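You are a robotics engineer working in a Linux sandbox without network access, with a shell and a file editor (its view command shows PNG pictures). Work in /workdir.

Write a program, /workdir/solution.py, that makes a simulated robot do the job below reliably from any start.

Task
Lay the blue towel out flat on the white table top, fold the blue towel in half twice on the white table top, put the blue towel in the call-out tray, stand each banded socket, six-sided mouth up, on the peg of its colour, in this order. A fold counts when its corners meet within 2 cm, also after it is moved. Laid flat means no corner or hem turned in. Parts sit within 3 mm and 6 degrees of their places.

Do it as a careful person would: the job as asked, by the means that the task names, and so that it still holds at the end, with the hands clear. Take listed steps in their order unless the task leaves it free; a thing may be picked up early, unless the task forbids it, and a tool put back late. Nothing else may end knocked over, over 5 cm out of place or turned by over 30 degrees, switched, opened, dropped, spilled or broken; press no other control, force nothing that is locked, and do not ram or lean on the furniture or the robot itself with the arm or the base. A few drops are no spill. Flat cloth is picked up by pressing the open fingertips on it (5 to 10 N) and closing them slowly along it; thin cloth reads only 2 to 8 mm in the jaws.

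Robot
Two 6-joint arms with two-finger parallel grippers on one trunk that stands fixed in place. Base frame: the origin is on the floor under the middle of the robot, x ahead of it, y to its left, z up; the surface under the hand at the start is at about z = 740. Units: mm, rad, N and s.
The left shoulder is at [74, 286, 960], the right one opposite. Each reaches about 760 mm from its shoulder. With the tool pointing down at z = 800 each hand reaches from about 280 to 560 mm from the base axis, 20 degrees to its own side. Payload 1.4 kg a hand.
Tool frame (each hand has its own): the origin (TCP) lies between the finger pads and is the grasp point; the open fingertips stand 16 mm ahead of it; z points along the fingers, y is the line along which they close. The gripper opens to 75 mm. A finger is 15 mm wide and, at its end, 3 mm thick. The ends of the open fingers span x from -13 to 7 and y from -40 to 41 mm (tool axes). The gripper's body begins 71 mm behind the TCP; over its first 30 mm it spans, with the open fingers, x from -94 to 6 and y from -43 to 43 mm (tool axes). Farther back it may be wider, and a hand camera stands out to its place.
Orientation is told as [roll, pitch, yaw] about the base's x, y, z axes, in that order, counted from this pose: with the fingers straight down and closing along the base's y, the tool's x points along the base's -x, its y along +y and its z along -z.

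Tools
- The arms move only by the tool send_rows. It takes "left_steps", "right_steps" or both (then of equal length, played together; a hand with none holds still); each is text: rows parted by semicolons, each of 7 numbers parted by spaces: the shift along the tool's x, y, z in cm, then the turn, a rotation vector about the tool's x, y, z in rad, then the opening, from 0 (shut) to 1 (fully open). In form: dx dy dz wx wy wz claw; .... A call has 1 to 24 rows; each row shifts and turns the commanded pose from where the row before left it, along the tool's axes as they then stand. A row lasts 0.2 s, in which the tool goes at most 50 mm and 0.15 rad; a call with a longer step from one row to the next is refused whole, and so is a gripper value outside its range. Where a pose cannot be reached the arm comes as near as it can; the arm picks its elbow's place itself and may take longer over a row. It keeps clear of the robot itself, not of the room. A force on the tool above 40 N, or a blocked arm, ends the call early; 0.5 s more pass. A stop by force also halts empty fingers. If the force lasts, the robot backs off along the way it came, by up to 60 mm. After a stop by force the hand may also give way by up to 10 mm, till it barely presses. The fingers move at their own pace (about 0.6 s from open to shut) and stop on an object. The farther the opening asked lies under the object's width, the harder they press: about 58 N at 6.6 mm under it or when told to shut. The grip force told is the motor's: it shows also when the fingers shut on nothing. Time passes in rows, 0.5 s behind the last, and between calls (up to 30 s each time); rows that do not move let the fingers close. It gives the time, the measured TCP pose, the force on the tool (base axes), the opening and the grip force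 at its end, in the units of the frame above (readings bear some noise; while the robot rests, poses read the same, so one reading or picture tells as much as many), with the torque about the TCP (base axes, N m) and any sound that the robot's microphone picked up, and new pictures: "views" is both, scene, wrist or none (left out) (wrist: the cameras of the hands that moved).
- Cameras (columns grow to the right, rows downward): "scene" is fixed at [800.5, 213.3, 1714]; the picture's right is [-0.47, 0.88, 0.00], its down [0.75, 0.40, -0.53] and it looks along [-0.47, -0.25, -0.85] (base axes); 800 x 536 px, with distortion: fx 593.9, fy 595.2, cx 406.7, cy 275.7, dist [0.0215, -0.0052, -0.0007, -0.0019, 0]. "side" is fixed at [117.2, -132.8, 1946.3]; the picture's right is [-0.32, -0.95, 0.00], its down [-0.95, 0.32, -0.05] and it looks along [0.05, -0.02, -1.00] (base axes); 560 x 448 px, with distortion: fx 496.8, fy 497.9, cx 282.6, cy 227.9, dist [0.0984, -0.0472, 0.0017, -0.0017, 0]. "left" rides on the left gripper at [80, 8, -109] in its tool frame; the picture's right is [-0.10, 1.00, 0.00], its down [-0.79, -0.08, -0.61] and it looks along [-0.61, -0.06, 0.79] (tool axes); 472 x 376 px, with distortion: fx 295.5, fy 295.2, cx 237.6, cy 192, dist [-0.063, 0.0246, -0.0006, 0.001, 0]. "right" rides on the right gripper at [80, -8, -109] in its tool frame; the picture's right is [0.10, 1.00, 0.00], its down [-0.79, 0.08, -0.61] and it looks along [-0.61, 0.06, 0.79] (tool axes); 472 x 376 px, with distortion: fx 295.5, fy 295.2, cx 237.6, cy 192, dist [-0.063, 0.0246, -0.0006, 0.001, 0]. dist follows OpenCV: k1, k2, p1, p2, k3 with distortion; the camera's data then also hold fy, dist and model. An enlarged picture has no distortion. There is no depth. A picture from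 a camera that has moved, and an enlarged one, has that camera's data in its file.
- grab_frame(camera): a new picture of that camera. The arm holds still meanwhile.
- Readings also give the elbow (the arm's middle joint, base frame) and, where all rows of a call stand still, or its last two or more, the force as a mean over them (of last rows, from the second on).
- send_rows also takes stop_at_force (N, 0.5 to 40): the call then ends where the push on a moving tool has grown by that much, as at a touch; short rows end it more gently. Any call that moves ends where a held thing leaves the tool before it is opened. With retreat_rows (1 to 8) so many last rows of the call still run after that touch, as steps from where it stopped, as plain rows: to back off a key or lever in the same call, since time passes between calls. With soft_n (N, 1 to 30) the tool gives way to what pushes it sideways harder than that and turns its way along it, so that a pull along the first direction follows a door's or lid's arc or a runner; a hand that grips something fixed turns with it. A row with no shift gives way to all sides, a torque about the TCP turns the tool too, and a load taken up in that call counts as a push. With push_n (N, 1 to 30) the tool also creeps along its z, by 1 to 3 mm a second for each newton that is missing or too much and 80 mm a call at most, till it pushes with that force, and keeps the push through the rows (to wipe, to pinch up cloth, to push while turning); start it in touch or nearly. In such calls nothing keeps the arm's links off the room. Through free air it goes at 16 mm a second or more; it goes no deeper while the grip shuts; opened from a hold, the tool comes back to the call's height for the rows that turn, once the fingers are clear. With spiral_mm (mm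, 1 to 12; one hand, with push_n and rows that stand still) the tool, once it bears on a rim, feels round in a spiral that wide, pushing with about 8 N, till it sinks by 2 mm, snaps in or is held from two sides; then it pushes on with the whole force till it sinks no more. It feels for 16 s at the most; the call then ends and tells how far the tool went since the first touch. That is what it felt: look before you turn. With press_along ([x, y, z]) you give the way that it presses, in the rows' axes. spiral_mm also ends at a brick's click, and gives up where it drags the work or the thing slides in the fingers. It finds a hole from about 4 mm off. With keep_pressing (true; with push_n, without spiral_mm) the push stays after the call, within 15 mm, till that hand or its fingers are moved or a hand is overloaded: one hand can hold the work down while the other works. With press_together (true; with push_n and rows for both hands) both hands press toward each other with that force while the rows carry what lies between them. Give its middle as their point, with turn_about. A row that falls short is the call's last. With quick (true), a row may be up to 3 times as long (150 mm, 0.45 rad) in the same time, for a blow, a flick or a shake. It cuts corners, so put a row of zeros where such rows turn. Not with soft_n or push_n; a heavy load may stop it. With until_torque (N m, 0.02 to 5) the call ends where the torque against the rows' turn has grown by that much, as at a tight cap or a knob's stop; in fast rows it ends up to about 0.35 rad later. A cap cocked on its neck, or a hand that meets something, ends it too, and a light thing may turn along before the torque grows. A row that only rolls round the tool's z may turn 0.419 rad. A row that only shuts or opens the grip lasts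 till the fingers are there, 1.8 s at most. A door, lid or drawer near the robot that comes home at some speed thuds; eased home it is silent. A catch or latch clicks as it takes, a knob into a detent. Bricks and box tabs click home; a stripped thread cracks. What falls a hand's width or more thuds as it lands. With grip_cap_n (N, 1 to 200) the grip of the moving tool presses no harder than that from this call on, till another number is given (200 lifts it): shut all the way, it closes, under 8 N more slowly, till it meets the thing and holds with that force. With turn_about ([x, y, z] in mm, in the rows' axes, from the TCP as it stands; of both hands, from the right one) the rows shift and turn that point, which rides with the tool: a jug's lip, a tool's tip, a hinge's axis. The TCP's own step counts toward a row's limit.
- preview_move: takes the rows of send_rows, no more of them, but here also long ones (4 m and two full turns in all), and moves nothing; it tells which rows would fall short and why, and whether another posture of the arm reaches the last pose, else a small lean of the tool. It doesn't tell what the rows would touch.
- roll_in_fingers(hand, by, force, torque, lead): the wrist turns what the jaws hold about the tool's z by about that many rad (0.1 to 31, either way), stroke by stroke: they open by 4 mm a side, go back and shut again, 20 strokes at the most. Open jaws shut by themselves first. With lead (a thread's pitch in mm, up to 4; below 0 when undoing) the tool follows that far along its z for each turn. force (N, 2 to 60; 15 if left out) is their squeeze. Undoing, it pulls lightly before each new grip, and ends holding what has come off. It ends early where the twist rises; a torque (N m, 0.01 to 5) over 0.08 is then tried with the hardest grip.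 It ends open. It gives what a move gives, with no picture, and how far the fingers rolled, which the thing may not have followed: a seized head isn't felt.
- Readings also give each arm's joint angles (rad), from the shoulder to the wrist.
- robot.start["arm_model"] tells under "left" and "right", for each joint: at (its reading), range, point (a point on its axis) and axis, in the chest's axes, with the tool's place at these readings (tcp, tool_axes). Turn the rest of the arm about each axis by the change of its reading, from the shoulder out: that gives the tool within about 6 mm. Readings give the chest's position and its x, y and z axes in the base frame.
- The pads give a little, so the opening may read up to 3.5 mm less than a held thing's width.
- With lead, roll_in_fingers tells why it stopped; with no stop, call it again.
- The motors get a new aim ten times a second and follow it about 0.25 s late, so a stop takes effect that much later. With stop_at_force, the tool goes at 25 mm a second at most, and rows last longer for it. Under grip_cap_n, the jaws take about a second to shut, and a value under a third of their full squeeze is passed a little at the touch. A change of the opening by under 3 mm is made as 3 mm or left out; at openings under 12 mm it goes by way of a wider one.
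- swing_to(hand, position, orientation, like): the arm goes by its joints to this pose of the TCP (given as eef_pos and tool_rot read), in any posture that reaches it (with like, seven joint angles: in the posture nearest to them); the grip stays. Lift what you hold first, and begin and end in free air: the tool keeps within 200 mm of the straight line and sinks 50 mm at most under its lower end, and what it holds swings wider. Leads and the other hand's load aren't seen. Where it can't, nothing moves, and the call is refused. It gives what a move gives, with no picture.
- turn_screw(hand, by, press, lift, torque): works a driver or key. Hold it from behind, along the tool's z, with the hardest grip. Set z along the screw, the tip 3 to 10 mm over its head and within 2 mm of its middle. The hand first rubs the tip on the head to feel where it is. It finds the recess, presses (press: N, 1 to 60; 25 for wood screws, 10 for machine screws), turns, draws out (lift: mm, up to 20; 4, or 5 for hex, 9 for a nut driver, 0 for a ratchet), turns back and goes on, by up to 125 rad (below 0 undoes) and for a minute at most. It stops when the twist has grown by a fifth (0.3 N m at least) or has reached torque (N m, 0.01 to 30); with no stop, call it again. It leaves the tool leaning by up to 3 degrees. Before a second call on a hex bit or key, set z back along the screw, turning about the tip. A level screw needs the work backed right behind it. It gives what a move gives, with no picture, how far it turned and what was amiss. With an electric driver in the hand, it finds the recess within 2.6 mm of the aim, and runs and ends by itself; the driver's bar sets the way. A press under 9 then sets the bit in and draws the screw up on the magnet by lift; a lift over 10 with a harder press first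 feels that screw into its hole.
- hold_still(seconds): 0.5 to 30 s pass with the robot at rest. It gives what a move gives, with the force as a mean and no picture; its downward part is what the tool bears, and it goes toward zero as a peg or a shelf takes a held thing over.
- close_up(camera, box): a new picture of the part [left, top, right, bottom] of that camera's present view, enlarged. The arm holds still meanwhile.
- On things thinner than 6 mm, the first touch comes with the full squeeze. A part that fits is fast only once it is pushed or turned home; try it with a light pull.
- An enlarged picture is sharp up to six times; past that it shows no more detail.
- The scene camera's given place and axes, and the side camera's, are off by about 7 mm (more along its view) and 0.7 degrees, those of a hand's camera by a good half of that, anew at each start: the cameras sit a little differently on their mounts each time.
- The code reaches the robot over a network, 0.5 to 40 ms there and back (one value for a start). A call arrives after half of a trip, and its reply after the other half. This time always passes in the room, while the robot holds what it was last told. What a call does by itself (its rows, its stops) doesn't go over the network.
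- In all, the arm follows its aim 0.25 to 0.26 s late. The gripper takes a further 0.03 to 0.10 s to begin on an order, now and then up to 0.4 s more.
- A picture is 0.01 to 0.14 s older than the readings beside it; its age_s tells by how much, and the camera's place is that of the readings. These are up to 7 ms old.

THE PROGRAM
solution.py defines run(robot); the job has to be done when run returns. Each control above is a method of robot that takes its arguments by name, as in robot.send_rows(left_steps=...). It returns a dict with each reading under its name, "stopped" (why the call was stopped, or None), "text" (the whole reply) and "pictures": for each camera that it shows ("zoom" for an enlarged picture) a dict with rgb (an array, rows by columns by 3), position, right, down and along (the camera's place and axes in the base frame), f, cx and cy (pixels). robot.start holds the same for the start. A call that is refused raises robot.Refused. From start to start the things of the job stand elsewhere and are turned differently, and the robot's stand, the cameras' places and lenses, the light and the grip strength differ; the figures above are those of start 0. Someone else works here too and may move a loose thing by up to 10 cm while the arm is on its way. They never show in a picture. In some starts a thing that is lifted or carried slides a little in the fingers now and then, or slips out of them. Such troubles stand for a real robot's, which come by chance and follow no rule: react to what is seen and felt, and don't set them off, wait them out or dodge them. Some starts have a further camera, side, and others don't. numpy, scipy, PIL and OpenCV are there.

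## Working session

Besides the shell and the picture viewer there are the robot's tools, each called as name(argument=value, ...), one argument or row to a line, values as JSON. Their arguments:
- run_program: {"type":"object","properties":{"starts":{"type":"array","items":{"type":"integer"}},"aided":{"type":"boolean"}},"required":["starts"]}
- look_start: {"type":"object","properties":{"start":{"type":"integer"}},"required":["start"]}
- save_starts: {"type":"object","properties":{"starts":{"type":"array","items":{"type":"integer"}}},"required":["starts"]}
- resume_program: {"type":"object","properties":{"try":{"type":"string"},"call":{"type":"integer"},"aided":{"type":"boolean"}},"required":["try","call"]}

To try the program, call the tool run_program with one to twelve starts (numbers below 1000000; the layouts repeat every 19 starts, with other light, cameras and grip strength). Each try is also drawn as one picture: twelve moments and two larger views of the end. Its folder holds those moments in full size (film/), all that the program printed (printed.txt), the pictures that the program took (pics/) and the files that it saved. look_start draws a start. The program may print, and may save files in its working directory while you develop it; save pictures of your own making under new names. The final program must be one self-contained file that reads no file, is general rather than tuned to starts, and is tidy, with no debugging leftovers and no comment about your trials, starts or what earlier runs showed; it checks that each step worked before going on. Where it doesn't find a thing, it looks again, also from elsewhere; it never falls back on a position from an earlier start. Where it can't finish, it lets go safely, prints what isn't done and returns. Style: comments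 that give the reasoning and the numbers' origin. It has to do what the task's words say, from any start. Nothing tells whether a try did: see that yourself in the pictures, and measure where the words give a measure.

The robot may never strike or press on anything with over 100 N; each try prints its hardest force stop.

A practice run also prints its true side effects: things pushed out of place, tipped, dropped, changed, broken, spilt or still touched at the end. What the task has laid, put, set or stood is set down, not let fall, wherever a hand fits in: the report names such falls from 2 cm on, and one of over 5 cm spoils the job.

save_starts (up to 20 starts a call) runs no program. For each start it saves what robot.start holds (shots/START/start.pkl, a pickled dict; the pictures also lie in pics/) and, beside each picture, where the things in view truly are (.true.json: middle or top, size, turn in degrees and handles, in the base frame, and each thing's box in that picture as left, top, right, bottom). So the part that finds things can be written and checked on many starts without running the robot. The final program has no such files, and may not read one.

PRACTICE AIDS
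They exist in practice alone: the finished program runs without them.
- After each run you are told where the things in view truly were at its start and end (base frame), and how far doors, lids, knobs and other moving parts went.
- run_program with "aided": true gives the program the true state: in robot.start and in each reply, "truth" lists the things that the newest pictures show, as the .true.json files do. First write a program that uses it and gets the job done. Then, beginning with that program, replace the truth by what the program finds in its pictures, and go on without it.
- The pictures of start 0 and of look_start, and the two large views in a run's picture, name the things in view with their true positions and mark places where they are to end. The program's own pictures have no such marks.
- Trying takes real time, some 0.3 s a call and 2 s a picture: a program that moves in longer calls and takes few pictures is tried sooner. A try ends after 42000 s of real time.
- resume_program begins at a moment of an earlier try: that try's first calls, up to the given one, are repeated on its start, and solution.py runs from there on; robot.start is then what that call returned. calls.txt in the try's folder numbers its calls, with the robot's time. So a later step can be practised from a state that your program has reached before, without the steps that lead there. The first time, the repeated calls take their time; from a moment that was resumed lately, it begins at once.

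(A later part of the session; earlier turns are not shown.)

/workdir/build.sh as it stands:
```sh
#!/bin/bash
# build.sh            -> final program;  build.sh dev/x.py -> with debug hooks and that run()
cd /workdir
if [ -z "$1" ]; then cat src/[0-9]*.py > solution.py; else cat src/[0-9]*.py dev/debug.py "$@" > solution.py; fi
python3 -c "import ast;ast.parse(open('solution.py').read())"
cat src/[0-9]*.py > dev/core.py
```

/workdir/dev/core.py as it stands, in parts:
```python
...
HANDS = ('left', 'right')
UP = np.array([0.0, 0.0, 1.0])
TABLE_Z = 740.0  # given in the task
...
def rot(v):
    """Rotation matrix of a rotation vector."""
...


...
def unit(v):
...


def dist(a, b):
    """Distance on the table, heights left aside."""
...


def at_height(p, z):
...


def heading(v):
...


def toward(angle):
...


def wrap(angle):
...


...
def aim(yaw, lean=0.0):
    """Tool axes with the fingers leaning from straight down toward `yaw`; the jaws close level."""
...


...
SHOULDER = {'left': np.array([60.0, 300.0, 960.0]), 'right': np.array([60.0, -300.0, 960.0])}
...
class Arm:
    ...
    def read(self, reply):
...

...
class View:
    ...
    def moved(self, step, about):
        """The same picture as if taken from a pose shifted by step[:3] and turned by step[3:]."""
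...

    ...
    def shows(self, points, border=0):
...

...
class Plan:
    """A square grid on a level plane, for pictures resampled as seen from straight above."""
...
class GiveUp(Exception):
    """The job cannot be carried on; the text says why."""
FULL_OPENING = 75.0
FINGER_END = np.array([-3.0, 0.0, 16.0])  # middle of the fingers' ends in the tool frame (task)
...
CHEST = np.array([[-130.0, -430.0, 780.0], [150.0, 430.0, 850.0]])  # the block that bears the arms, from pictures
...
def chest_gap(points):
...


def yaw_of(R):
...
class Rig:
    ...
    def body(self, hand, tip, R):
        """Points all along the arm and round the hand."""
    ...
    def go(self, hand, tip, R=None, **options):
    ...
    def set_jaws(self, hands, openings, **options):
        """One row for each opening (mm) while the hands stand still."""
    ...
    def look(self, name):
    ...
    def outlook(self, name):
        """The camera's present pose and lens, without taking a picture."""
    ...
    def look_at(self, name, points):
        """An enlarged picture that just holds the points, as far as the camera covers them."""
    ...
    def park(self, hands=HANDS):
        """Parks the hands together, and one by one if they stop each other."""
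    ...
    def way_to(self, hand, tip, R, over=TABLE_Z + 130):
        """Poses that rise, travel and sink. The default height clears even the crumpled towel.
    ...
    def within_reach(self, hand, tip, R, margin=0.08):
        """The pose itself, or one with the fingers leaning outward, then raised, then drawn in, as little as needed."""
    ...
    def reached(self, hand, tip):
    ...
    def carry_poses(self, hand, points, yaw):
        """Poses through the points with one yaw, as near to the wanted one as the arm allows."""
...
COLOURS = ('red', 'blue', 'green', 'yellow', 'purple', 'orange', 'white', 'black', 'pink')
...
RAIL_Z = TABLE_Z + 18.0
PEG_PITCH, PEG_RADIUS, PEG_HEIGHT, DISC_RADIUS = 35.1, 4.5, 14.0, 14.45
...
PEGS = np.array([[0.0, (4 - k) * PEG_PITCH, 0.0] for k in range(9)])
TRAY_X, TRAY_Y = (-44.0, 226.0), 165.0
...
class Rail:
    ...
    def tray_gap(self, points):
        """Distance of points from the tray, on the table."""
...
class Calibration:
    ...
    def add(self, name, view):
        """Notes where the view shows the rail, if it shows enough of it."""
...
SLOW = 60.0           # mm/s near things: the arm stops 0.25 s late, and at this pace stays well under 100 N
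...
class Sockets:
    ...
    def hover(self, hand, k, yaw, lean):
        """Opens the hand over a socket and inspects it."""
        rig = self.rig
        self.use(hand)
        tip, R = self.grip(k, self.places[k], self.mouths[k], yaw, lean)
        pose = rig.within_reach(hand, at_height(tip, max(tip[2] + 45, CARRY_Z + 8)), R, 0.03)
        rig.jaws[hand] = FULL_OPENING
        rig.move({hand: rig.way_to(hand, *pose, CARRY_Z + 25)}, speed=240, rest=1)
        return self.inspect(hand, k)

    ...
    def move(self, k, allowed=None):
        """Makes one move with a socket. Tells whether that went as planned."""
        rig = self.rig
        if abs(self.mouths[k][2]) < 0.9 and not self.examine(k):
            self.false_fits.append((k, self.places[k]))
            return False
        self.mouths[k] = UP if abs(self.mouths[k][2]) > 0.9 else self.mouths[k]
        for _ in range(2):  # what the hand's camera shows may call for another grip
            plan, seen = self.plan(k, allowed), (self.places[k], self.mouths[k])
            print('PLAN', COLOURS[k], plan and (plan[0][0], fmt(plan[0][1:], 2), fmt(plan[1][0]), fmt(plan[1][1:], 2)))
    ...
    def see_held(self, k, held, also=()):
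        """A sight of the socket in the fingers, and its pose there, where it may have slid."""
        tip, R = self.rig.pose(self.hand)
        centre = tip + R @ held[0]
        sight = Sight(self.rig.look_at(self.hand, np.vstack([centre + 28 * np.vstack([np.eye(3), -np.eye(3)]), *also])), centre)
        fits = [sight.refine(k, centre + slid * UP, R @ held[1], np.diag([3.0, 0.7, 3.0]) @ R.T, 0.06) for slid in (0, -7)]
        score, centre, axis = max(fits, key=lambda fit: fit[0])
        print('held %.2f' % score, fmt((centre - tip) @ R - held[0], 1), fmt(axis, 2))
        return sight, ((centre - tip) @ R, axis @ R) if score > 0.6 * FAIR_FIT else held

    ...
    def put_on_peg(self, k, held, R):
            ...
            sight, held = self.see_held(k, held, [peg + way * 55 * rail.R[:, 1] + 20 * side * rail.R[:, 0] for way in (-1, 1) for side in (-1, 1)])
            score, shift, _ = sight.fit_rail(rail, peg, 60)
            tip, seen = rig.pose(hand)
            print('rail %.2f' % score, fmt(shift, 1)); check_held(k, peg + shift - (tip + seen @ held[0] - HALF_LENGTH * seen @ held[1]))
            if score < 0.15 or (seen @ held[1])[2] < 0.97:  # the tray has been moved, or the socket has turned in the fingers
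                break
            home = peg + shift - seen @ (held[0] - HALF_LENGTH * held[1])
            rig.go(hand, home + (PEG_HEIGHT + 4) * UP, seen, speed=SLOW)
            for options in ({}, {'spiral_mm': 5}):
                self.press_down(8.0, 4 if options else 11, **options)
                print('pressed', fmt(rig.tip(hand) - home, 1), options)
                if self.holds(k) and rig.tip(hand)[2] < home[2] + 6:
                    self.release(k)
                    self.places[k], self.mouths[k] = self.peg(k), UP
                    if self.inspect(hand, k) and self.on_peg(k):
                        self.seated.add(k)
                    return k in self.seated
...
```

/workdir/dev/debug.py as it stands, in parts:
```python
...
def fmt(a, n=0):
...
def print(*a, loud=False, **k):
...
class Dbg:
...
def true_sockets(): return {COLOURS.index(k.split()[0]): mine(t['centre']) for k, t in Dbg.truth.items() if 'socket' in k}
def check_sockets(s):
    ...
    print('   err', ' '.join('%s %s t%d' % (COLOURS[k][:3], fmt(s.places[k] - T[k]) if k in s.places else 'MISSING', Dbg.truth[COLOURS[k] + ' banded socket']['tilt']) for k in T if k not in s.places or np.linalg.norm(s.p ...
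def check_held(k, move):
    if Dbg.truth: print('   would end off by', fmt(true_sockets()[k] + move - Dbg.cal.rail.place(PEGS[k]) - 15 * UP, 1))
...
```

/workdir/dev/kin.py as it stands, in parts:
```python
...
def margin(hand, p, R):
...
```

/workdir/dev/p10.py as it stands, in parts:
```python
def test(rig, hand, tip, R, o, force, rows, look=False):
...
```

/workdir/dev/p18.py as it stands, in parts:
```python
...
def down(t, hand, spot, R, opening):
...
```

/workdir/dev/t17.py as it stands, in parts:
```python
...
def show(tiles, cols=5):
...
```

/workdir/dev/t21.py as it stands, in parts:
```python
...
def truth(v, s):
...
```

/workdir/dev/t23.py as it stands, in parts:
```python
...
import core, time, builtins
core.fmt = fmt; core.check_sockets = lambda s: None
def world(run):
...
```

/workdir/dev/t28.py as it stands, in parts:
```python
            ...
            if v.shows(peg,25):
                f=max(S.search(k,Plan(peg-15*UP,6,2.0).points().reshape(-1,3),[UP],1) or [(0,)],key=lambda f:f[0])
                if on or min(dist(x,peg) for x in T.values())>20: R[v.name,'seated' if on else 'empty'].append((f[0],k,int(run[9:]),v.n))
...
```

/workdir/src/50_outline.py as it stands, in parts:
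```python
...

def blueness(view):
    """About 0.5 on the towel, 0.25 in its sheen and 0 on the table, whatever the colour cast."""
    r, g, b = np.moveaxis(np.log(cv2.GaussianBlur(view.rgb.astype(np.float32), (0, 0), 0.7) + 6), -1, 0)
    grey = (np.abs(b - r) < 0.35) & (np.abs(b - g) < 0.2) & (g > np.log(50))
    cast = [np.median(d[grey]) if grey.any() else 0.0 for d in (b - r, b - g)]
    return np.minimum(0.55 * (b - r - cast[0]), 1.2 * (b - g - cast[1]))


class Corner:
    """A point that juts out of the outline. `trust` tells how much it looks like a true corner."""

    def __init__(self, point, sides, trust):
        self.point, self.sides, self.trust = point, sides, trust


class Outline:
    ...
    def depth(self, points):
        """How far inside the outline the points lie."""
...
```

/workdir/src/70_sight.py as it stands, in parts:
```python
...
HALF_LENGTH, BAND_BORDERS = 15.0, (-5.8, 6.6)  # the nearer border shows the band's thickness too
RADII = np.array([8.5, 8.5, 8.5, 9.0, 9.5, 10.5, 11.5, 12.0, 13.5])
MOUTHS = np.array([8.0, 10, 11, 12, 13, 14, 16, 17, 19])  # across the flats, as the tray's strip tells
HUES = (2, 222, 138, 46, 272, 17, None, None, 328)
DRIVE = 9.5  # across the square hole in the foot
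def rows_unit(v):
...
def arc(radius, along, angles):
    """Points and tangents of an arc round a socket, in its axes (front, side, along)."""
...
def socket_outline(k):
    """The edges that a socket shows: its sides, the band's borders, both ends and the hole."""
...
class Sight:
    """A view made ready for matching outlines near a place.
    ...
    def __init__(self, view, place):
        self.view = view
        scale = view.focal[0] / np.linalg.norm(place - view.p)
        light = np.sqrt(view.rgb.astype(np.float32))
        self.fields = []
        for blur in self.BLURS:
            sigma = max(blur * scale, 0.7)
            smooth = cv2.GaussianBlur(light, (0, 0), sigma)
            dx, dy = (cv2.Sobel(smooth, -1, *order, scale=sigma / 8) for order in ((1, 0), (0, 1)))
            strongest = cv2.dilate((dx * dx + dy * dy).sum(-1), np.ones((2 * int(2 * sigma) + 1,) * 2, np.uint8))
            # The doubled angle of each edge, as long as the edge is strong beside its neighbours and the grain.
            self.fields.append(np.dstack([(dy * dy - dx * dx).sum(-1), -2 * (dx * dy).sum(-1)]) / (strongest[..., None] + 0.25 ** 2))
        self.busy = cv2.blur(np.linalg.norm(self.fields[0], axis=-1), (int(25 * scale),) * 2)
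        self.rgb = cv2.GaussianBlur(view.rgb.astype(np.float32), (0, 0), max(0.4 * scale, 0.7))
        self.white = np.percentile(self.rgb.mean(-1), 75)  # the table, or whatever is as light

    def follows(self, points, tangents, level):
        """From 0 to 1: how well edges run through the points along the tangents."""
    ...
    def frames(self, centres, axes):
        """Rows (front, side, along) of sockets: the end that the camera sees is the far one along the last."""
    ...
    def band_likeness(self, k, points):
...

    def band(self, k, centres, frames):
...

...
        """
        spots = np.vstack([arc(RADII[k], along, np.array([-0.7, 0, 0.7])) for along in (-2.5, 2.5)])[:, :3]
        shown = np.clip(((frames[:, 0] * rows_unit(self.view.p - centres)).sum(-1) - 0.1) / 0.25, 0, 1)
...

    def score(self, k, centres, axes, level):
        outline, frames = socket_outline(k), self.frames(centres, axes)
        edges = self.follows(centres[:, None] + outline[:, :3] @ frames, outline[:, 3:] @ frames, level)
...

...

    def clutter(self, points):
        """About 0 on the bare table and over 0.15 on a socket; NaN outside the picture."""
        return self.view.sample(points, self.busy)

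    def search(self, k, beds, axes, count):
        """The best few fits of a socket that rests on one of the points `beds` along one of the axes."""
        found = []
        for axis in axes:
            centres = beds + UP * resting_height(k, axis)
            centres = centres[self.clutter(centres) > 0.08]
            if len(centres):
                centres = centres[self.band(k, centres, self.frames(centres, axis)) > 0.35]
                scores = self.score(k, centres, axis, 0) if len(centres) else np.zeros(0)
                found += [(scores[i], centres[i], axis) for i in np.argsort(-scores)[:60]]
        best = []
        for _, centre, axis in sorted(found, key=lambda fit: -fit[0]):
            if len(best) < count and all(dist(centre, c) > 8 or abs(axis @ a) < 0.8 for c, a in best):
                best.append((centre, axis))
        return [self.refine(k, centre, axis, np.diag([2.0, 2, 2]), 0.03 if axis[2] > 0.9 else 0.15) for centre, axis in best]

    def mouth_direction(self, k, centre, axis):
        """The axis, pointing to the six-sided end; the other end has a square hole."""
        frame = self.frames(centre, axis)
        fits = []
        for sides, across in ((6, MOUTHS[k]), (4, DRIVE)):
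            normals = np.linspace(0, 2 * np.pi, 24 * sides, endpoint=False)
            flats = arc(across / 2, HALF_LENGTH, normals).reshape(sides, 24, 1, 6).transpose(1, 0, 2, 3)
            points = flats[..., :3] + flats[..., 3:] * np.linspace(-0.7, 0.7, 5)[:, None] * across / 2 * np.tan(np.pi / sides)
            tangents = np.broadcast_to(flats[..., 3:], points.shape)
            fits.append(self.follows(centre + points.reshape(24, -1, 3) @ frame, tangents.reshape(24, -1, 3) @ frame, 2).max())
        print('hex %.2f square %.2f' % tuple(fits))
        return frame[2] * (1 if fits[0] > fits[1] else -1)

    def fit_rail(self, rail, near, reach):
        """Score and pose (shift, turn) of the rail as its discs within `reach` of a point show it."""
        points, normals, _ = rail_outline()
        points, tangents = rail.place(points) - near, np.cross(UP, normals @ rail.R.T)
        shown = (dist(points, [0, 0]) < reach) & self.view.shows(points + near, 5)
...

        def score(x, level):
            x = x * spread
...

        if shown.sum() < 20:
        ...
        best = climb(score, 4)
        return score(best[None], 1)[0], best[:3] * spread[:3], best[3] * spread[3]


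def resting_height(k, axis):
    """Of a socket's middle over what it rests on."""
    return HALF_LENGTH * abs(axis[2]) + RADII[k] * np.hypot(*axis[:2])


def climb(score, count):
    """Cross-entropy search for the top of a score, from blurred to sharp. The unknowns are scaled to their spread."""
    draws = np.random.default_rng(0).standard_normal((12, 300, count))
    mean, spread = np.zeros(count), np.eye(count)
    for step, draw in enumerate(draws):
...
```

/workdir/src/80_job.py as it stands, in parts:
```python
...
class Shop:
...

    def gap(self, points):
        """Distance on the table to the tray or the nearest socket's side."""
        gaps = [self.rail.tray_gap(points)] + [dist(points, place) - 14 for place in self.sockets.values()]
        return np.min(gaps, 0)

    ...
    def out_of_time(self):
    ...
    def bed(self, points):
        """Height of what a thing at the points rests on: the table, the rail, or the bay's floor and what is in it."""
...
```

```bash
cd /workdir
python3 - <<'E'
p='src/70_sight.py'; s=open(p).read()
old=s[s.index("    def band(self, k, centres, frames):"):s.index("    def score(self, k")]
new='''    def band(self, k, centres, frames):
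        """How well the colours fit. Seen end on, the band neither counts for nor against.

        An empty peg on its disc has edges much like a socket's, but colour where the steel should be.
        """
        spots = np.vstack([arc(RADII[k], along, np.array([-0.7, 0, 0.7])) for along in (-2.5, 2.5)])[:, :3]
        shown = np.clip(((frames[:, 0] * rows_unit(self.view.p - centres)).sum(-1) - 0.1) / 0.25, 0, 1)
        fit = shown * self.band_likeness(k, centres[:, None] + spots @ frames).mean(-1) + (1 - shown) * 0.5
        steel = arc(RADII[k] - 1.3, HALF_LENGTH, np.arange(6.0))[:, :3]
        return fit if HUES[k] is None else fit * (1 - self.band_likeness(k, centres[:, None] + steel @ frames).mean(-1))

'''
s=s.replace(old,new)
s=s.replace("np.maximum(edges, 0) * (0.3 + 0.7 * self.band(k, centres, frames))","np.maximum(edges, 0) * (0.25 + 0.75 * self.band(k, centres, frames))")
open(p,'w').write(s)
E
./build.sh dev/p28.py; cd dev; sed -i "s/R\[v.name,'seated' if on else 'empty'\].append((f\[0\],k))/R[v.name,'seated' if on else 'empty'].append((f[0],k,int(run[9:]),v.n))/; s/\.03)\[0\],k))/.03)[0],k,int(run[9:]),v.n))/; s/'low',fmt(a\[o\[:5\],1\]),'high',fmt(a\[o\[-5:\],1\])/fmt(a[o[-4:] if key[1]=='empty' else o[:12:3],1:])/" t28.py; python3 t28.py
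```

```text
range [-170,-321,-3] [18,209,-3]
('scene', 'empty') 123 [0.06,0.09,0.11,0.12,0.15,0.19,0.2] [[8,1,97],[8,1,231],[8,1,159],[8,1,194]]
('scene', 'seated') 65 [0.15,0.16,0.27,0.46,0.5,0.59,0.64] [[8,5,84],[8,5,204],[8,5,90],[7,5,232]]
('scene', 'table') 131 [0.31,0.34,0.52,0.55,0.6,0.64,0.67] [[2,16,52],[2,16,118],[2,16,107],[8,16,52]]
('side', 'empty') 77 [0.11,0.12,0.14,0.14,0.17,0.24,0.25] [[7,3,36],[7,3,68],[6,11,36],[7,3,65]]
('side', 'seated') 33 [0.29,0.33,0.41,0.44,0.47,0.52,0.52] [[6,11,160],[6,3,156],[8,3,183],[6,11,159]]
('side', 'table') 68 [0.2,0.21,0.25,0.35,0.47,0.51,0.53] [[2,3,39],[1,3,39],[2,3,45],[2,3,36]]
```

```bash
cd /workdir/dev && python3 t25.py 060_start5:84:8 060_start5:232:7 060_start16:52:2 060_start3:39:2 2>&1 | cut -c1-150
```

```text
060_start5:84:8 scene [800 538] ['0.15 [-1,0,-1]', '0.15 [-6,-2,-5]', '0.15 [-1,0,-1]'] band 0.55 busy 0.31 white 184
060_start5:232:7 scene [800 538] ['0.26 [-1,1,0]', '0.09 [8,-8,1]', '0.26 [-1,1,0]'] band 0.50 busy 0.30 white 150
060_start16:52:2 scene [800 538] ['0.31 [-1,0,0]', '0.31 [-1,0,0]'] band 0.43 busy 0.33 white 184
060_start3:39:2 side [560 445] ['0.28 [-3,0,-1]'] band 0.50 busy 0.36 white 215
```

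View /workdir/tmp/a.png

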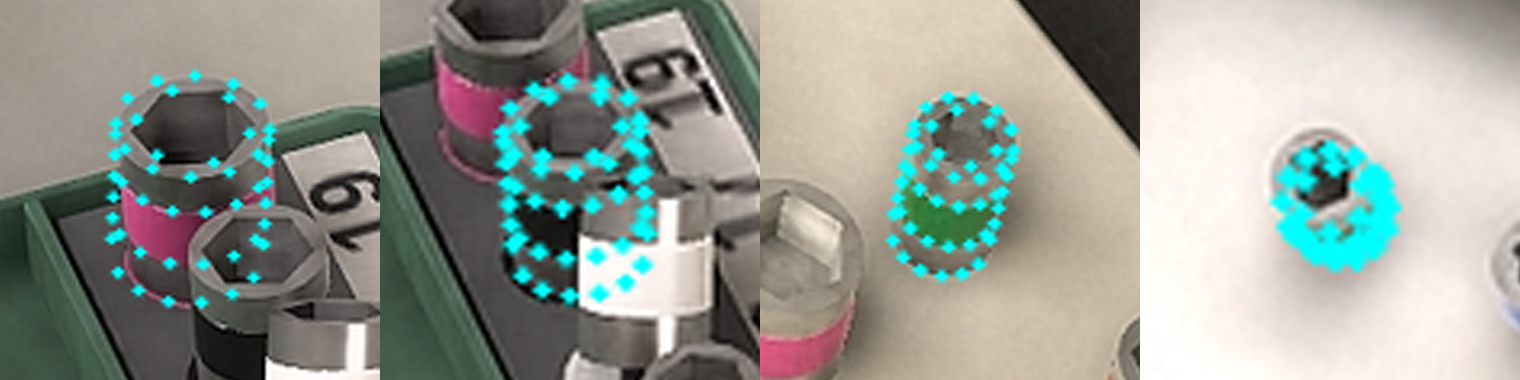

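```bash
cd /workdir && python3 - <<'E'
p='src/50_outline.py'; s=open(p).read()
old=s[s.index("def blueness(view):"):s.index("class Corner:")]
new='''def balanced(view, blur):
    """The picture's logarithm, without the colour cast that its grey parts show."""
    light = np.log(cv2.GaussianBlur(view.rgb.astype(np.float32), (0, 0), blur) + 6)
    cast = light - light[..., 2:]
    grey = (np.abs(cast) < [0.35, 0.2, 1]).all(-1) & (light[..., 1] > np.log(50))
    return light - np.median(cast[grey], 0) if grey.any() else light


def blueness(view):
    """About 0.5 on the towel, 0.25 in its sheen and 0 on the table."""
    r, g, b = np.moveaxis(balanced(view, 0.7), -1, 0)
    return np.minimum(0.55 * (b - r), 1.2 * (b - g))


'''
open(p,'w').write(s.replace(old,new))

p='src/70_sight.py'; s=open(p).read()
s=s.replace("self.rgb = cv2.GaussianBlur(view.rgb.astype(np.float32), (0, 0), max(0.4 * scale, 0.7))","self.rgb = np.maximum(np.exp(balanced(view, max(0.4 * scale, 0.7))) - 6, 0)")
s=s.replace("fit = shown * self.band_likeness(k, centres[:, None] + spots @ frames).mean(-1) + (1 - shown) * 0.5",
 "likeness = np.sort(self.band_likeness(k, centres[:, None] + spots @ frames))[:, 2:]  # a glint or a finger may cover some\n        fit = shown * likeness.mean(-1) + (1 - shown) * 0.5")
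old=s[s.index("    def score(self, k"):s.index("    def clutter(")]
new='''    def score(self, k, centres, axes, level, shown=slice(None)):
        outline, frames = socket_outline(k)[shown], self.frames(centres, axes)
        edges = self.follows(centres[:, None] + outline[:, :3] @ frames, outline[:, 3:] @ frames, level)
        return np.maximum(edges, 0) * (0.25 + 0.75 * self.band(k, centres, frames))

    def passes(self, points, others):
        """How closely the sight line to each point passes any of the others on its way."""
        lines, others = points - self.view.p, np.reshape(others, (-1, 3)) - self.view.p
        parts = np.clip(others @ lines.T / (lines * lines).sum(1), 0, 1)
        return np.linalg.norm(others[:, None] - parts[..., None] * lines, axis=-1).min(0, initial=np.inf)

    def refine(self, k, centre, axis, spread, tilt, others=(), helpers=()):
        """Score, centre and axis of the best fit near a guess that is good to `spread` (a matrix, mm) and `tilt` (rad).

        What sockets at the places `others` hide is left out, as long as half of the outline remains.
        `helpers` are further sights that have a say.
        """
        frame, sights = self.frames(centre, axis), []
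        for sight in (self, *helpers):
            gaps = sight.passes(centre + socket_outline(k)[:, :3] @ sight.frames(centre, axis), others)
            sights.append((sight, gaps >= min(15, np.median(gaps))))

        def pose(x):
            return centre + x[..., :3] @ spread, rows_unit(axis + x[..., 3:] @ frame[:2] * tilt)

        def scores(x, level):
            return [sight.score(k, *pose(x), level, shown) for sight, shown in sights]

        best = climb(lambda x, level: sum(scores(x, level)), 5)
        return (np.max(scores(best[None], 1)), *pose(best))

'''
s=s.replace(old,new)
s=s.replace("def search(self, k, beds, axes, count):","def search(self, k, beds, axes, count, others=()):")
s=s.replace("np.diag([2.0, 2, 2]), 0.03 if axis[2] > 0.9 else 0.15) for centre, axis in best]","2 * np.eye(3), 0.03 if abs(axis[2]) > 0.9 else 0.15, others) for centre, axis in best]")
old=s[s.index("    def mouth_direction("):s.index("    def fit_rail(")]
new='''    def mouth_evidence(self, k, centre, axis):
        """Above zero if the axis points to the six-sided end, below if to the square hole; zero if no end shows well."""
        frame, fits = self.frames(centre, axis), []
        for sides, across in ((6, MOUTHS[k]), (4, DRIVE)):
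            normals = np.linspace(0, 2 * np.pi, 24 * sides, endpoint=False)
            flats = arc(across / 2, HALF_LENGTH, normals).reshape(sides, 24, 1, 6).transpose(1, 0, 2, 3)
            points = flats[..., :3] + flats[..., 3:] * np.linspace(-0.7, 0.7, 5)[:, None] * across / 2 * np.tan(np.pi / sides)
            tangents = np.broadcast_to(flats[..., 3:], points.shape)
            fits.append(self.follows(centre + points.reshape(24, -1, 3) @ frame, tangents.reshape(24, -1, 3) @ frame, 2).max())
        facing = frame[2] @ unit(self.view.p - centre - HALF_LENGTH * frame[2])
        print('  hex %.2f square %.2f facing %.2f' % (*fits, facing))
        return (fits[0] - fits[1]) * np.sign(frame[2] @ axis) * (facing > 0.35)

'''
s=s.replace(old,new)
s=s.replace('''        return score(best[None], 1)[0], best[:3] * spread[:3], best[3] * spread[3]
''','''        return score(best[None], 1)[0], best[:3] * spread[:3], best[3] * spread[3]

    def agree_with(self, rail, near, reach):
        """Corrects the camera's pose so that it shows the rail where that is known to be. Returns the
        shift that this takes out, or None if the rail is not there."""
        score, shift, turn = self.fit_rail(rail, near, reach)
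        print('  rail %.2f' % score, fmt(shift, 1))
        if score < 0.2:
            return None
        self.view = self.view.moved(np.r_[-shift, 0, 0, -turn], near + shift)
        return shift
''')
open(p,'w').write(s)
E
cat > src/72_sockets.py <<'E'


# ----------------------------------------------------------------------------------------------
# Keeping track of the sockets, and planning their moves
# ----------------------------------------------------------------------------------------------

LYING = [toward(a) for a in np.radians(range(0, 180, 15))]
LEANS = np.r_[np.arange(-0.7, 0.81, 0.1), 0.85]  # beyond these the gripper's body or its camera meets the table
FAIR_FIT = 0.25  # sockets score 0.3 to 0.7, other things mostly less than this
TIPPING = 0.25   # rad; the slimmest socket rights itself from atan(8.5 / 15) = 0.5
HOVER = 45.0
BOX = np.vstack([np.eye(3), -np.eye(3)])


def upright(axis):
    return abs(axis[2]) > 0.9


class SocketMap:
    """Sockets go by their place k in COLOURS. `places` holds their middles, `mouths` their axes."""

    def __init__(self, shop):
        self.shop, self.rig = shop, shop.rig
        self.places, self.mouths = shop.sockets, {}
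        self.sights, self.doubts, self.seated = [], [], set()
        self.hand = None
        self.failures = np.zeros(9)
        self.random = np.random.default_rng(0)  # varies the grips after a failure, so that it is not repeated

    def peg(self, k):
        """Where the socket's middle belongs."""
        return self.shop.rail.place(PEGS[k]) + HALF_LENGTH * UP

    def others(self, k):
        return [place for j, place in self.places.items() if j != k]

    def use(self, hand):
        self.rig.park([other for other in HANDS if other != hand])
        self.hand = hand

    def follow_tray(self):
        self.rig.park()
        self.shop.follow_tray()
        self.places.update({k: self.peg(k) for k in self.seated})

    def looks(self):
        """Batches of close-ups: the fixed cameras' of the tray and the table before it, then theirs
        of the table round about, then the hands'."""
        rig, rail = self.rig, self.shop.rail

        def fixed(middles):
            tiles = [rail.place([(x + u, y + v, 0) for u in (-170, 170) for v in (-160, 160)]) for x, y in middles]
            return [Sight(rig.look_at(name, tile), tile.mean(0)) for name in rig.fixed for tile in tiles
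                    if rig.outlook(name).shows(tile.mean(0))]

        yield fixed([(-70, 180), (-70, -70), (-70, -320)])
        yield fixed([(190, 130), (190, -130), (190, -400), (-70, -570)])
        for x, y in ((-20, 90), (-20, -90), (-130, 170), (-130, -10), (-130, -190), (-130, -370)):
            middle = rail.place([x, y, 0])
            hand = min(HANDS, key=lambda hand: dist(middle, SHOULDER[hand]))
            self.use(hand)
            yaw = heading(middle - SHOULDER[hand]) + self.random.uniform(-0.6, 0.6)
            rig.move({hand: rig.way_to(hand, *rig.carry_poses(hand, [middle + 140 * UP + 50 * toward(yaw)], yaw)[0])}, speed=240, rest=1)
            yield [Sight(rig.look(hand), middle)]

    def survey(self, wanted):
        """Finds the tray and the wanted sockets anew, looking from more and more places while one is missing."""
        shop = self.shop
        self.follow_tray()
        for k in wanted:
            self.places.pop(k, None)
        beds = shop.rail.place(Plan([90, -200, 0], 540, 2.0).points().reshape(-1, 3))
        beds = beds[(shop.edge.depth(beds) > 0) & (shop.edge.depth(beds) < 560)]
        beds = at_height(beds, shop.bed(beds))
        self.sights, fits, found = [], [], {}

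        def unsure(least):
            return [k for k in wanted if k not in found or found[k][0] < least]

        for batch in self.looks():
            self.sights += batch
            shown = [beds[sight.view.shows(beds)] for sight in batch]
            shown = [near[sight.clutter(near + 10 * UP) > 0.05] for near, sight in zip(shown, batch)]
            for axes in ([UP], LYING):
                for k in unsure(1.6 * FAIR_FIT):
                    fits += [(*self.weigh(k, fit, sight), k) for near, sight in zip(shown, batch)
                             for fit in sight.search(k, near, axes, 3, self.others(k))]
                found = self.assign(fits)
            if not unsure(1.2 * FAIR_FIT):
                break
        for k, (_, centre, axis) in found.items():
            self.places[k], self.mouths[k] = centre, UP if upright(axis) else axis
        self.doubts = [doubt for doubt in self.doubts if doubt[0] in self.places]
        print('sockets', len(self.sights), ' '.join('%s %.2f%s' % (COLOURS[k][:3], f[0], '' if upright(f[2]) else '_') for k, f in sorted(found.items()))); check_sockets(self)

    def weigh(self, k, fit, sight):
        """A fit's score, raised if the other camera agrees and lowered each time a hand found nothing there."""
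        score, centre, axis = fit
        if score > 0.8 * FAIR_FIT:
            seconds = [other.refine(k, centre, axis, 2.5 * np.eye(3), 0.03, self.others(k))[0] for other in self.sights
                       if np.linalg.norm(other.view.p - sight.view.p) > 50 and other.view.shows(centre, 20)]
            score += 0.3 * (max(seconds, default=FAIR_FIT) - FAIR_FIT)
        return score - 0.1 * sum(j == k and dist(centre, place) < 12 for j, place in self.doubts), centre, axis

    def assign(self, fits):
        """The best fit of each colour such that no two sockets are in one place."""
        found, taken = {}, list(self.places.values())
        for score, centre, axis, k in sorted(fits, key=lambda fit: -fit[0]):
            if score > FAIR_FIT and k not in found and all(dist(centre, place) > 15 for place in taken):
                found[k] = score, centre, axis
                taken.append(centre)
        return found

    def inspect(self, hand, k, doubt=0.15):
        """Updates a socket's pose from the hand's own camera. False if it is not where it was seen.

        Its ends are swapped if the evidence against the known mouth is more than `doubt`.
        """
        centre, mouth, others = self.places[k], self.mouths[k], self.others(k)
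        sight = Sight(self.rig.look_at(hand, centre + 40 * BOX), centre)
        beds = Plan(centre - UP * resting_height(k, mouth), 18, 1.0).points().reshape(-1, 3)
        axes = [mouth] if upright(mouth) else [rot([0, 0, turn]) @ mouth for turn in (0, -0.25, 0.25)]
        guesses = [(centre, mouth)] + [fit[1:] for fit in sight.search(k, beds, axes, 2, others)]
        score, centre, axis = max((sight.refine(k, *guess, np.diag([2.5, 2.5, 1.5]), 0.03 if upright(mouth) else 0.08, others)
                                   for guess in guesses), key=lambda fit: fit[0])
        rival = max(sight.refine(j, centre, axis, np.eye(3), 0.02, others)[0] for j in range(9) if j != k)
        print('inspect', COLOURS[k], '%.2f rival %.2f' % (score, rival), 'moved', fmt(centre - self.places[k], 1), 'axis', fmt(axis, 2)); check_one(k, centre)
        if score < max(FAIR_FIT, rival):
            self.doubts.append((k, self.places[k]))
            return False
        axis = -axis if sight.mouth_evidence(k, centre, axis) < -doubt else axis
        self.places[k], self.mouths[k] = centre, UP * np.sign(axis[2]) if upright(axis) else axis
        return True

    def check_pegs(self):
        """Leaves in `seated` only the sockets that a fixed camera shows on their pegs."""
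        self.follow_tray()
        rail, seen = self.shop.rail, set()
        for name in self.rig.fixed:
            sight = Sight(self.rig.look_at(name, rail.place([(x, y, 15) for x in (-45, 45) for y in (-175, 175)])), rail.origin)
            sight.agree_with(rail, rail.origin, 200)
            fits = {k: sight.refine(k, self.peg(k), UP, np.eye(3), 0.02, self.others(k)) for k in self.seated}
            print('pegs', name, ' '.join('%.2f/%.1f' % (f[0], np.linalg.norm(f[1] - self.peg(k))) for k, f in sorted(fits.items())))
            seen |= {k for k, fit in fits.items() if fit[0] > FAIR_FIT and np.linalg.norm(fit[1] - self.peg(k)) < 3}
        self.seated = seen

    def obstacles(self, k):
        """Points on the tray's rim and on all other sockets and pegs."""
        rail, ring = self.shop.rail, np.linspace(0, 2 * np.pi, 12, endpoint=False)
        corners = np.array([(x, y, TABLE_Z + 28 - RAIL_Z) for x, y in ((TRAY_X[0] + 2, 2 - TRAY_Y), (TRAY_X[1] - 2, 2 - TRAY_Y),
                                                                      (TRAY_X[1] - 2, TRAY_Y - 2), (TRAY_X[0] + 2, TRAY_Y - 2))])
        points = [rail.place(np.linspace(a, b, 70)) for a, b in zip(corners, np.roll(corners, 1, 0))]
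        points += [rail.place(PEGS[j] + arc(PEG_RADIUS, PEG_HEIGHT, ring[::2])[:, :3]) for j in range(9)]
        for j in set(self.places) - {k}:
            axes = Rotation.align_vectors([self.mouths[j]], [UP])[0].as_matrix()
            points += [self.places[j] + arc(RADII[j], along, ring)[:, :3] @ axes.T for along in (-15, -5, 5, 15)]
        return np.vstack(points)

    @staticmethod
    def grip(k, centre, axis, yaw, lean):
        """The hand's pose on a socket and the socket's width between its jaws.

        A standing socket is held above its middle. A lying one is held by its sides or by its ends,
        with the fingers' lowest corner 1.5 mm or more over its bed.
        """
        R = aim(yaw, lean)
        if upright(axis):
            return centre + 5 * UP + 9 * R[:, 2], R, 2 * RADII[k]
        tip = centre + 5 * np.sin(lean) * toward(yaw) + (max(4, 1.5 + 7.5 * abs(np.sin(lean))) - RADII[k]) * UP
        return tip, R, 2 * (HALF_LENGTH if abs(axis @ R[:, 1]) > 0.7 else RADII[k])

    @staticmethod
    def finger_gap(tip, R, opening, obstacles):
        """The fingers are wedges: 15 by 3 mm at their ends, 30 by 26 at their roots."""
        x, y, z = ((obstacles[dist(obstacles, tip) < 90] - tip) @ R).T
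        back = np.maximum(-z, 0)
        beside = np.maximum(np.maximum(opening / 2 - np.abs(y), np.abs(y) - opening / 2 - 3 - 0.33 * back), 0)
        return np.linalg.norm([np.maximum(np.abs(x) - 8 - 0.1 * back, 0), beside, np.maximum(z, 0)], axis=0).min(initial=20)

    def strain(self, hand, grip, spare, obstacles):
        """A cost that grows as the hand comes near its limits or its fingers near things, and if
        the chest keeps its camera from seeing the socket."""
        tip, R, width = grip
        room = self.rig.room(hand, tip, R)
        room = room > 0.04 and min(room, self.rig.room(hand, tip + HOVER * UP, R))
        if room <= 0.04:
            return np.inf
        gap = self.finger_gap(tip, R, width + spare, obstacles)
        camera = tip + HOVER * UP + R @ (self.rig.arms[hand].mount[0] - FINGER_END)
        hidden = chest_gap(np.linspace(camera, tip, 20)).min() < 12
        return 0.3 * max(10 - gap, 0) + 8 * (gap < 1) + 10 * max(0.2 - room, 0) + 5 * hidden

    def best_grip(self, hand, k, centre, axis, lean, spare, obstacles, turns=(0, np.pi)):
        """Cost and yaw of the easiest grip with that lean, the jaws `spare` mm wider than the socket.
        A lying socket allows only the given turns between its axis and the yaw."""
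        bearing, best = heading(centre - SHOULDER[hand]), (np.inf, None)
        turns = np.arange(-1.8, 1.81, 0.15) if upright(axis) else wrap(heading(axis) - bearing + np.array(turns))
        for turn in sorted(turns, key=abs):
            cost = 0.5 * abs(turn) + self.failures[k] * self.random.uniform(0, 0.7)
            if cost < best[0]:
                cost += self.strain(hand, self.grip(k, centre, axis, bearing + turn, lean), spare, obstacles)
                if cost < best[0]:
                    best = cost, bearing + turn
        return best

    def plan_move(self, k, start, goal):
        """(hand, yaw, lean) of the grip and (middle, yaw, lean) of the release for a standing socket, or None.
        It stays upright only if the lean is the same at both ends."""
        obstacles, best = self.obstacles(k), (np.inf, None)
        for lean in sorted(LEANS, key=abs):
            for hand in HANDS:
                cost = 2 * abs(lean) + 0.7 * (hand != self.hand)
                if cost < best[0]:
                    put = self.best_grip(hand, k, goal, UP, lean, 6, obstacles)
                    pick = self.best_grip(hand, k, start, UP, lean, 14, obstacles) if cost + put[0] < best[0] else put
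                    if cost + put[0] + pick[0] < best[0]:
                        best = cost + put[0] + pick[0], ((hand, pick[1], lean), (goal, put[1], lean))
        return best[1]

    def free_spots(self, k, near, allowed=None, berth=48):
        """Places on bare table where a socket can be set down, the nearest first."""
        shop = self.shop
        spots = at_height(shop.rail.place([(x, y, 0) for x in range(-220, 200, 25) for y in range(-520, 200, 25)]), TABLE_Z)
        clutter = np.fmin.reduce([sight.clutter(spots) for sight in self.sights])
        free = (np.minimum(shop.edge.depth(spots), shop.gap(spots, k) + 14) > berth) & (spots[:, 0] > CHEST[1, 0] + 55)
        spots = [spot for spot in spots[free & ~(clutter > 0.08)] if allowed is None or allowed(spot)]
        return sorted(spots, key=lambda spot: dist(spot, near))

    def turning_place(self, hand, k, allowed, obstacles):
        """A spot and a yaw at which the hand is free to lean both ways, or None."""
        for spot in self.free_spots(k, self.places[k], allowed, 65):
            for yaw in heading(spot - SHOULDER[hand]) + np.array([1.3, -1.3, 0.9, -0.9, 0.4, -0.4]):
                if all(self.strain(hand, self.grip(k, spot + RADII[k] * UP, toward(yaw), yaw, lean), 20, obstacles) < 3 for lean in (0.7, -0.7, 0)):
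                    return spot, yaw
        return None

    def plan_turn(self, k, allowed):
        """Like plan_move, for a socket that is not mouth up: gripped at one lean and released at another,
        it turns by up to 85 degrees. Where that does not right it, it is laid where the next turn will."""
        centre, mouth, obstacles, best = self.places[k], self.mouths[k], self.obstacles(k), (np.inf, None)
        for hand in HANDS:
            picks = [(*self.best_grip(hand, k, centre, mouth, lean, 8, obstacles, [turn]), lean, turn)
                     for lean in LEANS for turn in ([0] if upright(mouth) else np.radians([0, 180, 90, 270]))]
            picks = [pick for pick in picks if pick[0] < np.inf]
            place = picks and self.turning_place(hand, k, allowed, obstacles)
            for cost, yaw, lean, turn in picks if place else []:
                for last in LEANS[:-2]:
                    axis = aim(0, last) @ aim(yaw, lean).T @ mouth
                    tilt, aslant = np.arccos(np.clip(axis[2], -1, 1)), abs(np.arcsin(np.clip(axis[2], -1, 1)))
                    worth = cost + 0.5 * abs(last) + (8 * tilt if tilt < TIPPING else 6 + 8 * aslant)
                    if worth < best[0] and min(tilt, aslant) < TIPPING:
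                        goal = place[0] + resting_height(k, axis) * UP
                        yaws = [place[1]] if abs(np.sin(turn)) < 0.5 else place[1] + np.array([-1, 1]) * np.pi / 2
                        for last_yaw in [y for y in yaws if self.rig.room(hand, goal, aim(y, last)) > 0.05][:1]:
                            best = worth, ((hand, yaw, lean), (goal, last_yaw, last))
        return best[1]

    def plan(self, k, allowed):
        """The next move toward the peg, or, with `allowed`, to a spot that passes this test."""
        centre, peg = self.places[k], self.peg(k)
        if self.mouths[k][2] < 0.9:
            return self.plan_turn(k, allowed)
        direct = not allowed and all(dist(place, peg) > 22 for place in self.others(k))
        plan = direct and self.plan_move(k, centre, peg)
        if plan:
            return plan
        if allowed or direct or self.shop.rail.tray_gap(centre) == 0:
            for spot in self.free_spots(k, peg if direct else centre, allowed)[:60:2]:
                plan = self.plan_move(k, centre, spot + HALF_LENGTH * UP)
                if plan and (not direct or self.plan_move(k, spot + HALF_LENGTH * UP, peg)):
                    return plan
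        return None
E
cat > src/74_handle.py <<'E'


# ----------------------------------------------------------------------------------------------
# Handling the sockets
# ----------------------------------------------------------------------------------------------

CARRY_Z = RAIL_Z + 2 * HALF_LENGTH + 8  # a carried socket's foot passes over those on the pegs


class Sockets(SocketMap):
    """`held` is a gripped socket's middle and mouth in the tool's axes, counted from the fingers' end."""

    def __init__(self, shop):
        super().__init__(shop)
        self.held, self.width = None, 0.0

    def hover(self, hand, k, yaw, lean, **how):
        """Opens the hand over a socket and inspects it."""
        rig = self.rig
        self.use(hand)
        tip, R, _ = self.grip(k, self.places[k], self.mouths[k], yaw, lean)
        pose = rig.within_reach(hand, at_height(tip, max(tip[2] + HOVER, CARRY_Z + 8)), R, 0.03)
        rig.jaws[hand] = FULL_OPENING
        rig.move({hand: rig.way_to(hand, *pose, CARRY_Z + 25)}, speed=240, rest=1)
        return rig.reached(hand, pose[0]) and self.inspect(hand, k, **how)

    def examine(self, k):
        """Looks along a lying socket, so as to see into one of its ends."""
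        centre, mouth, obstacles = self.places[k], self.mouths[k], self.obstacles(k)
        choices = [(cost + 3 * abs(lean - 0.3), hand, yaw, lean) for hand in HANDS for lean in LEANS[5:]
                   for cost, yaw in [self.best_grip(hand, k, centre + 15 * UP, mouth, lean, 10, obstacles)] if cost < np.inf]
        return bool(choices) and self.hover(min(choices)[1], k, *min(choices)[2:], doubt=0.0)

    def holds(self):
        rig = self.rig
        return rig.jaws[self.hand] == 0 and abs(rig.opening(self.hand) + 1.2 - self.width) < 4  # the pads give by about 1.2 mm

    def held_pose(self):
        tip, R = self.rig.pose(self.hand)
        return tip + R @ self.held[0], R @ self.held[1]

    def move(self, k, allowed):
        """Makes one move with a socket. Tells whether that went as planned."""
        if not upright(self.mouths[k]) and not self.examine(k):
            return False
        for _ in range(3):  # what the hand's camera shows may call for another grip
            plan, centre, mouth = self.plan(k, allowed), self.places[k], self.mouths[k]
            print('PLAN', COLOURS[k], plan and (plan[0][0], fmt(plan[0][1:], 2), fmt(plan[1][0]), fmt(plan[1][1:], 2)))
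            if plan is None:
                return False
            (hand, yaw, lean), (goal, last_yaw, last_lean) = plan
            if not self.hover(hand, k, yaw, lean):
                return False
            if dist(self.places[k], centre) < 8 and self.mouths[k] @ mouth > 0.95:
                break
        else:
            return False
        if not upright(mouth):
            yaw += wrap(heading(self.mouths[k]) - heading(mouth))
        if not self.take(k, yaw, lean):
            return False
        if dist(goal, self.peg(k)) < 1:
            return self.put_on_peg(k, aim(last_yaw, last_lean))
        return self.set_down(k, goal, aim(last_yaw, last_lean))

    def roomy_opening(self, k, tip, R, spares):
        obstacles = self.obstacles(k)
        return self.width + max(spares, key=lambda spare: min(self.finger_gap(tip, R, self.width + spare, obstacles), 4) + spare / 7)

    def take(self, k, yaw, lean):
        rig, hand, centre, mouth = self.rig, self.hand, self.places[k], self.mouths[k]
        tip, R, self.width = self.grip(k, centre, mouth, yaw, lean)
        rig.jaws[hand] = self.roomy_opening(k, tip, R, (24, 19, 14, 10, 8))
        if not (rig.go(hand, tip + 28 * UP, R, speed=100, rest=1)['stopped'] or rig.go(hand, tip, R, speed=SLOW)['stopped']) \
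                and np.linalg.norm(rig.tip(hand) - tip) < 7:
            rig.set_jaws(hand, [0] * 3)
            if self.holds():
                tip, R = rig.pose(hand)
                axis = mouth @ R
                self.held = (centre - tip) @ R * [1, 0, 1], unit(axis * ([0, 1, 0] if abs(axis[1]) > 0.7 else [1, 0, 1]))  # the jaws centre it
                del self.places[k]
                return True
        self.release(k)
        return False

    def release(self, k):
        rig, hand = self.rig, self.hand
        tip, R = rig.pose(hand)
        opening = max(self.roomy_opening(k, tip, R, (20, 14, 10, 6)), rig.jaws[hand])
        rig.set_jaws(hand, [self.width + 2, opening, opening] if self.holds() else [opening] * 2)
        rig.go(hand, at_height(tip, max(tip[2] + HOVER, CARRY_Z + 8)), speed=100, rest=1)

    def carry(self, k, over, R):
        """Carries the socket to over a place. If it slips out, a survey will tell where it went."""
        rig, hand = self.rig, self.hand
        tip = at_height(over, CARRY_Z + HALF_LENGTH) - R @ self.held[0]
        for _ in range(3):
            stopped = rig.move({hand: rig.way_to(hand, tip, R, tip[2])}, speed=120, rest=1)['stopped']
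            if not (stopped and self.holds()):
                break
        if not self.holds():
            print('SLIP', COLOURS[k], fmt(rig.tip(hand)))
            self.release(k)
        return self.holds()

    def press_down(self, force, rows, **options):
        self.rig.set_jaws(self.hand, [0] * rows, push_n=force, press_along=(self.rig.axes(self.hand).T @ -UP).tolist(), **options)

    def see_held(self, k, sights, shift=np.zeros(3)):
        """Updates the socket's pose in the fingers, where it may have slid down. The sights show the hand less `shift`."""
        (centre, axis), (tip, R) = self.held_pose(), self.rig.pose(self.hand)
        spread = np.diag([2.5, 1.0, 2.5]) @ R.T
        fits = [sights[0].refine(k, centre - shift - slid * UP, axis, spread, 0.03, helpers=sights[1:]) for slid in (0, 7)]
        score, seen, axis = fits[fits[1][0] > fits[0][0] + 0.03]
        print('held %.2f' % score, len(sights), fmt(seen + shift - centre, 1), fmt(axis, 2))
        if score > 0.7 * FAIR_FIT:
            self.held = (seen + shift - tip) @ R, axis @ R
        return score > 0.7 * FAIR_FIT

    def set_down(self, k, goal, R):
        rig, hand = self.rig, self.hand
        if not self.carry(k, goal, R):
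            return False
        centre = self.held_pose()[0]
        self.see_held(k, [Sight(rig.look_at(hand, centre + 36 * BOX), centre)])
        axis = R @ self.held[1]
        rig.go(hand, at_height(goal, TABLE_Z + resting_height(k, axis) + 7) - R @ self.held[0], R, speed=SLOW)
        self.press_down(2.0, 7)
        self.release(k)
        self.mouths[k] = UP * np.sign(axis[2]) if abs(axis[2]) > 0.8 else unit(at_height(axis, 0))
        self.places[k] = at_height(goal, TABLE_Z + resting_height(k, self.mouths[k]))
        return self.inspect(hand, k)

    def line_up(self, k):
        """Where the fingers' end will be with the socket home, or None if socket or peg are not as they should be.

        Pictures that show both leave the arm's errors out. A leaning hand's camera sees them from the
        side and cannot tell the depth well, but then it leaves the fixed cameras a free view.
        """
        rig, hand, rail, peg = self.rig, self.hand, self.shop.rail, self.shop.rail.place(PEGS[k])
        centre, arm = self.held_pose()[0], rig.body(hand, *rig.pose(hand))
        scene = np.vstack([centre + 34 * BOX, peg + BOX * [25, 55, 0] @ rail.R.T])
        sights = [Sight(rig.look_at(hand, scene), centre)]
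        shift = sights[0].agree_with(rail, peg, 60)
        if shift is None:
            return None
        for name in rig.fixed:
            if np.linalg.norm(np.cross(arm - centre, unit(rig.fixed[name].p - centre)), axis=1).min() > 35:
                sight = Sight(rig.look_at(name, scene), centre)
                sights += [sight] * (sight.agree_with(rail, peg, 90) is not None)
        seen = self.see_held(k, sights, shift)
        centre, axis = self.held_pose()
        check_held(k, peg + shift - (centre - HALF_LENGTH * axis))
        return rig.tip(hand) + peg + shift - (centre - HALF_LENGTH * axis) if seen and axis[2] > 0.99 else None

    def put_on_peg(self, k, R):
        """Pushes the socket home. Caught on its peg's top it stands some 10 mm higher, and would topple if let go."""
        rig, hand = self.rig, self.hand
        for force in (5.0, 9.0, 14.0):
            if not self.carry(k, self.peg(k), R):
                return False
            home = self.line_up(k)
            if home is None:
                break
            for up in (PEG_HEIGHT + 12, PEG_HEIGHT + 3):  # the second step makes good what the first fell short of
                rig.go(hand, home + up * UP, speed=SLOW)
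            print('  over', fmt(rig.tip(hand) - home, 1))
            for options in ({}, {'spiral_mm': 4})[:1 + (force > 5)]:
                self.press_down(force, 4 if options else 10, **options)
                print('pressed', fmt(rig.tip(hand) - home, 1), options); check_one(k, self.peg(k))
                if self.holds() and rig.tip(hand)[2] < home[2] + 3:
                    self.release(k)
                    self.places[k], self.mouths[k] = self.peg(k), UP
                    self.seated.add(k)
                    return True
        if self.holds():
            self.shop.follow_tray()
            for spot in self.free_spots(k, self.peg(k)):
                cost, yaw = self.best_grip(hand, k, spot + HALF_LENGTH * UP, UP, np.arcsin(R[:, 2] @ toward(yaw_of(R))), 8, self.obstacles(k))
                if cost < 8:
                    self.set_down(k, spot, rot([0, 0, yaw - yaw_of(R)]) @ R)
                    return False
            raise GiveUp('there is no place to set the %s socket down' % COLOURS[k])
        self.release(k)
        return False

    def work_on(self, k, done, allowed=None):
        for _ in range(6):
            if k not in self.places or done() or self.shop.out_of_time():
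                return
            if not self.move(k, allowed):
                self.failures[k] += 1
                self.survey([k])

    def clear(self, in_the_way):
        """Moves aside the sockets whose places pass a test, which takes a place and a margin."""
        for k in list(self.places):
            self.work_on(k, lambda: not in_the_way(self.places[k], 0), lambda spot: not in_the_way(spot, 15))

    def stand_all(self):
        """From the pink end on, as the wide sockets leave the fingers least room. Returns the colours that are not done."""
        for _ in range(5):
            waiting = [k for k in range(8, -1, -1) if k not in self.seated]
            if not waiting or self.shop.out_of_time():
                break
            self.survey(waiting)
            for k in waiting:
                self.work_on(k, lambda: k in self.seated)
            self.check_pegs()
        return [COLOURS[k] for k in range(9) if k not in self.seated]
E
python3 - <<'E'
p='/workdir/src/80_job.py'; s=open(p).read()
s=s.replace('''    def gap(self, points):
        """Distance on the table to the tray or the nearest socket's side."""
        gaps = [self.rail.tray_gap(points)] + [dist(points, place) - 14 for place in self.sockets.values()]''','''    def gap(self, points, but=None):
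        """Distance on the table to the tray or the nearest socket's side."""
        gaps = [self.rail.tray_gap(points)] + [dist(points, place) - 14 for k, place in self.sockets.items() if k != but]''')
open(p,'w').write(s)
p='/workdir/dev/debug.py'; s=open(p).read()
s=s.replace("def check_held(","def check_one(k, centre):\n    if Dbg.truth: print('   true', fmt(true_sockets()[k] - centre, 1), 't%d' % Dbg.truth[COLOURS[k] + ' banded socket']['tilt'], '#%d' % Dbg.n)\ndef check_held(")
open(p,'w').write(s)
E
./build.sh dev/p28.py; cd dev; sed -i 's/core.check_sockets = lambda s: None/core.check_sockets = lambda s: None; core.check_one = lambda *a: None/' t23.py; sed -i "s/\[UP\],1) or/[UP],1,[x for c_,x in T.items() if c_!=COLOURS[k]]) or/" t28.py; python3 t28.py
```

```text
range [-170,-321,-3] [18,209,-3]
('scene', 'empty') 123 [0.09,0.11,0.13,0.15,0.17,0.18,0.2] [[6,11,31],[8,11,31],[8,16,61],[7,5,37]]
('scene', 'seated') 65 [0.27,0.28,0.45,0.47,0.52,0.59,0.64] [[8,5,247],[8,5,235],[8,5,81],[8,11,74]]
('scene', 'table') 131 [0.47,0.49,0.55,0.58,0.6,0.64,0.67] [[7,11,31],[5,1,194],[5,11,33],[2,11,31]]
('side', 'empty') 77 [0.11,0.13,0.13,0.15,0.18,0.25,0.26] [[7,11,36],[7,3,65],[7,3,36],[7,3,68]]
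('side', 'seated') 33 [0.32,0.32,0.44,0.46,0.51,0.53,0.54] [[6,3,183],[6,3,256],[6,11,159],[3,11,159]]
('side', 'table') 68 [0.23,0.23,0.28,0.39,0.46,0.51,0.53] [[2,3,183],[2,3,156],[2,3,236],[1,3,156]]
```

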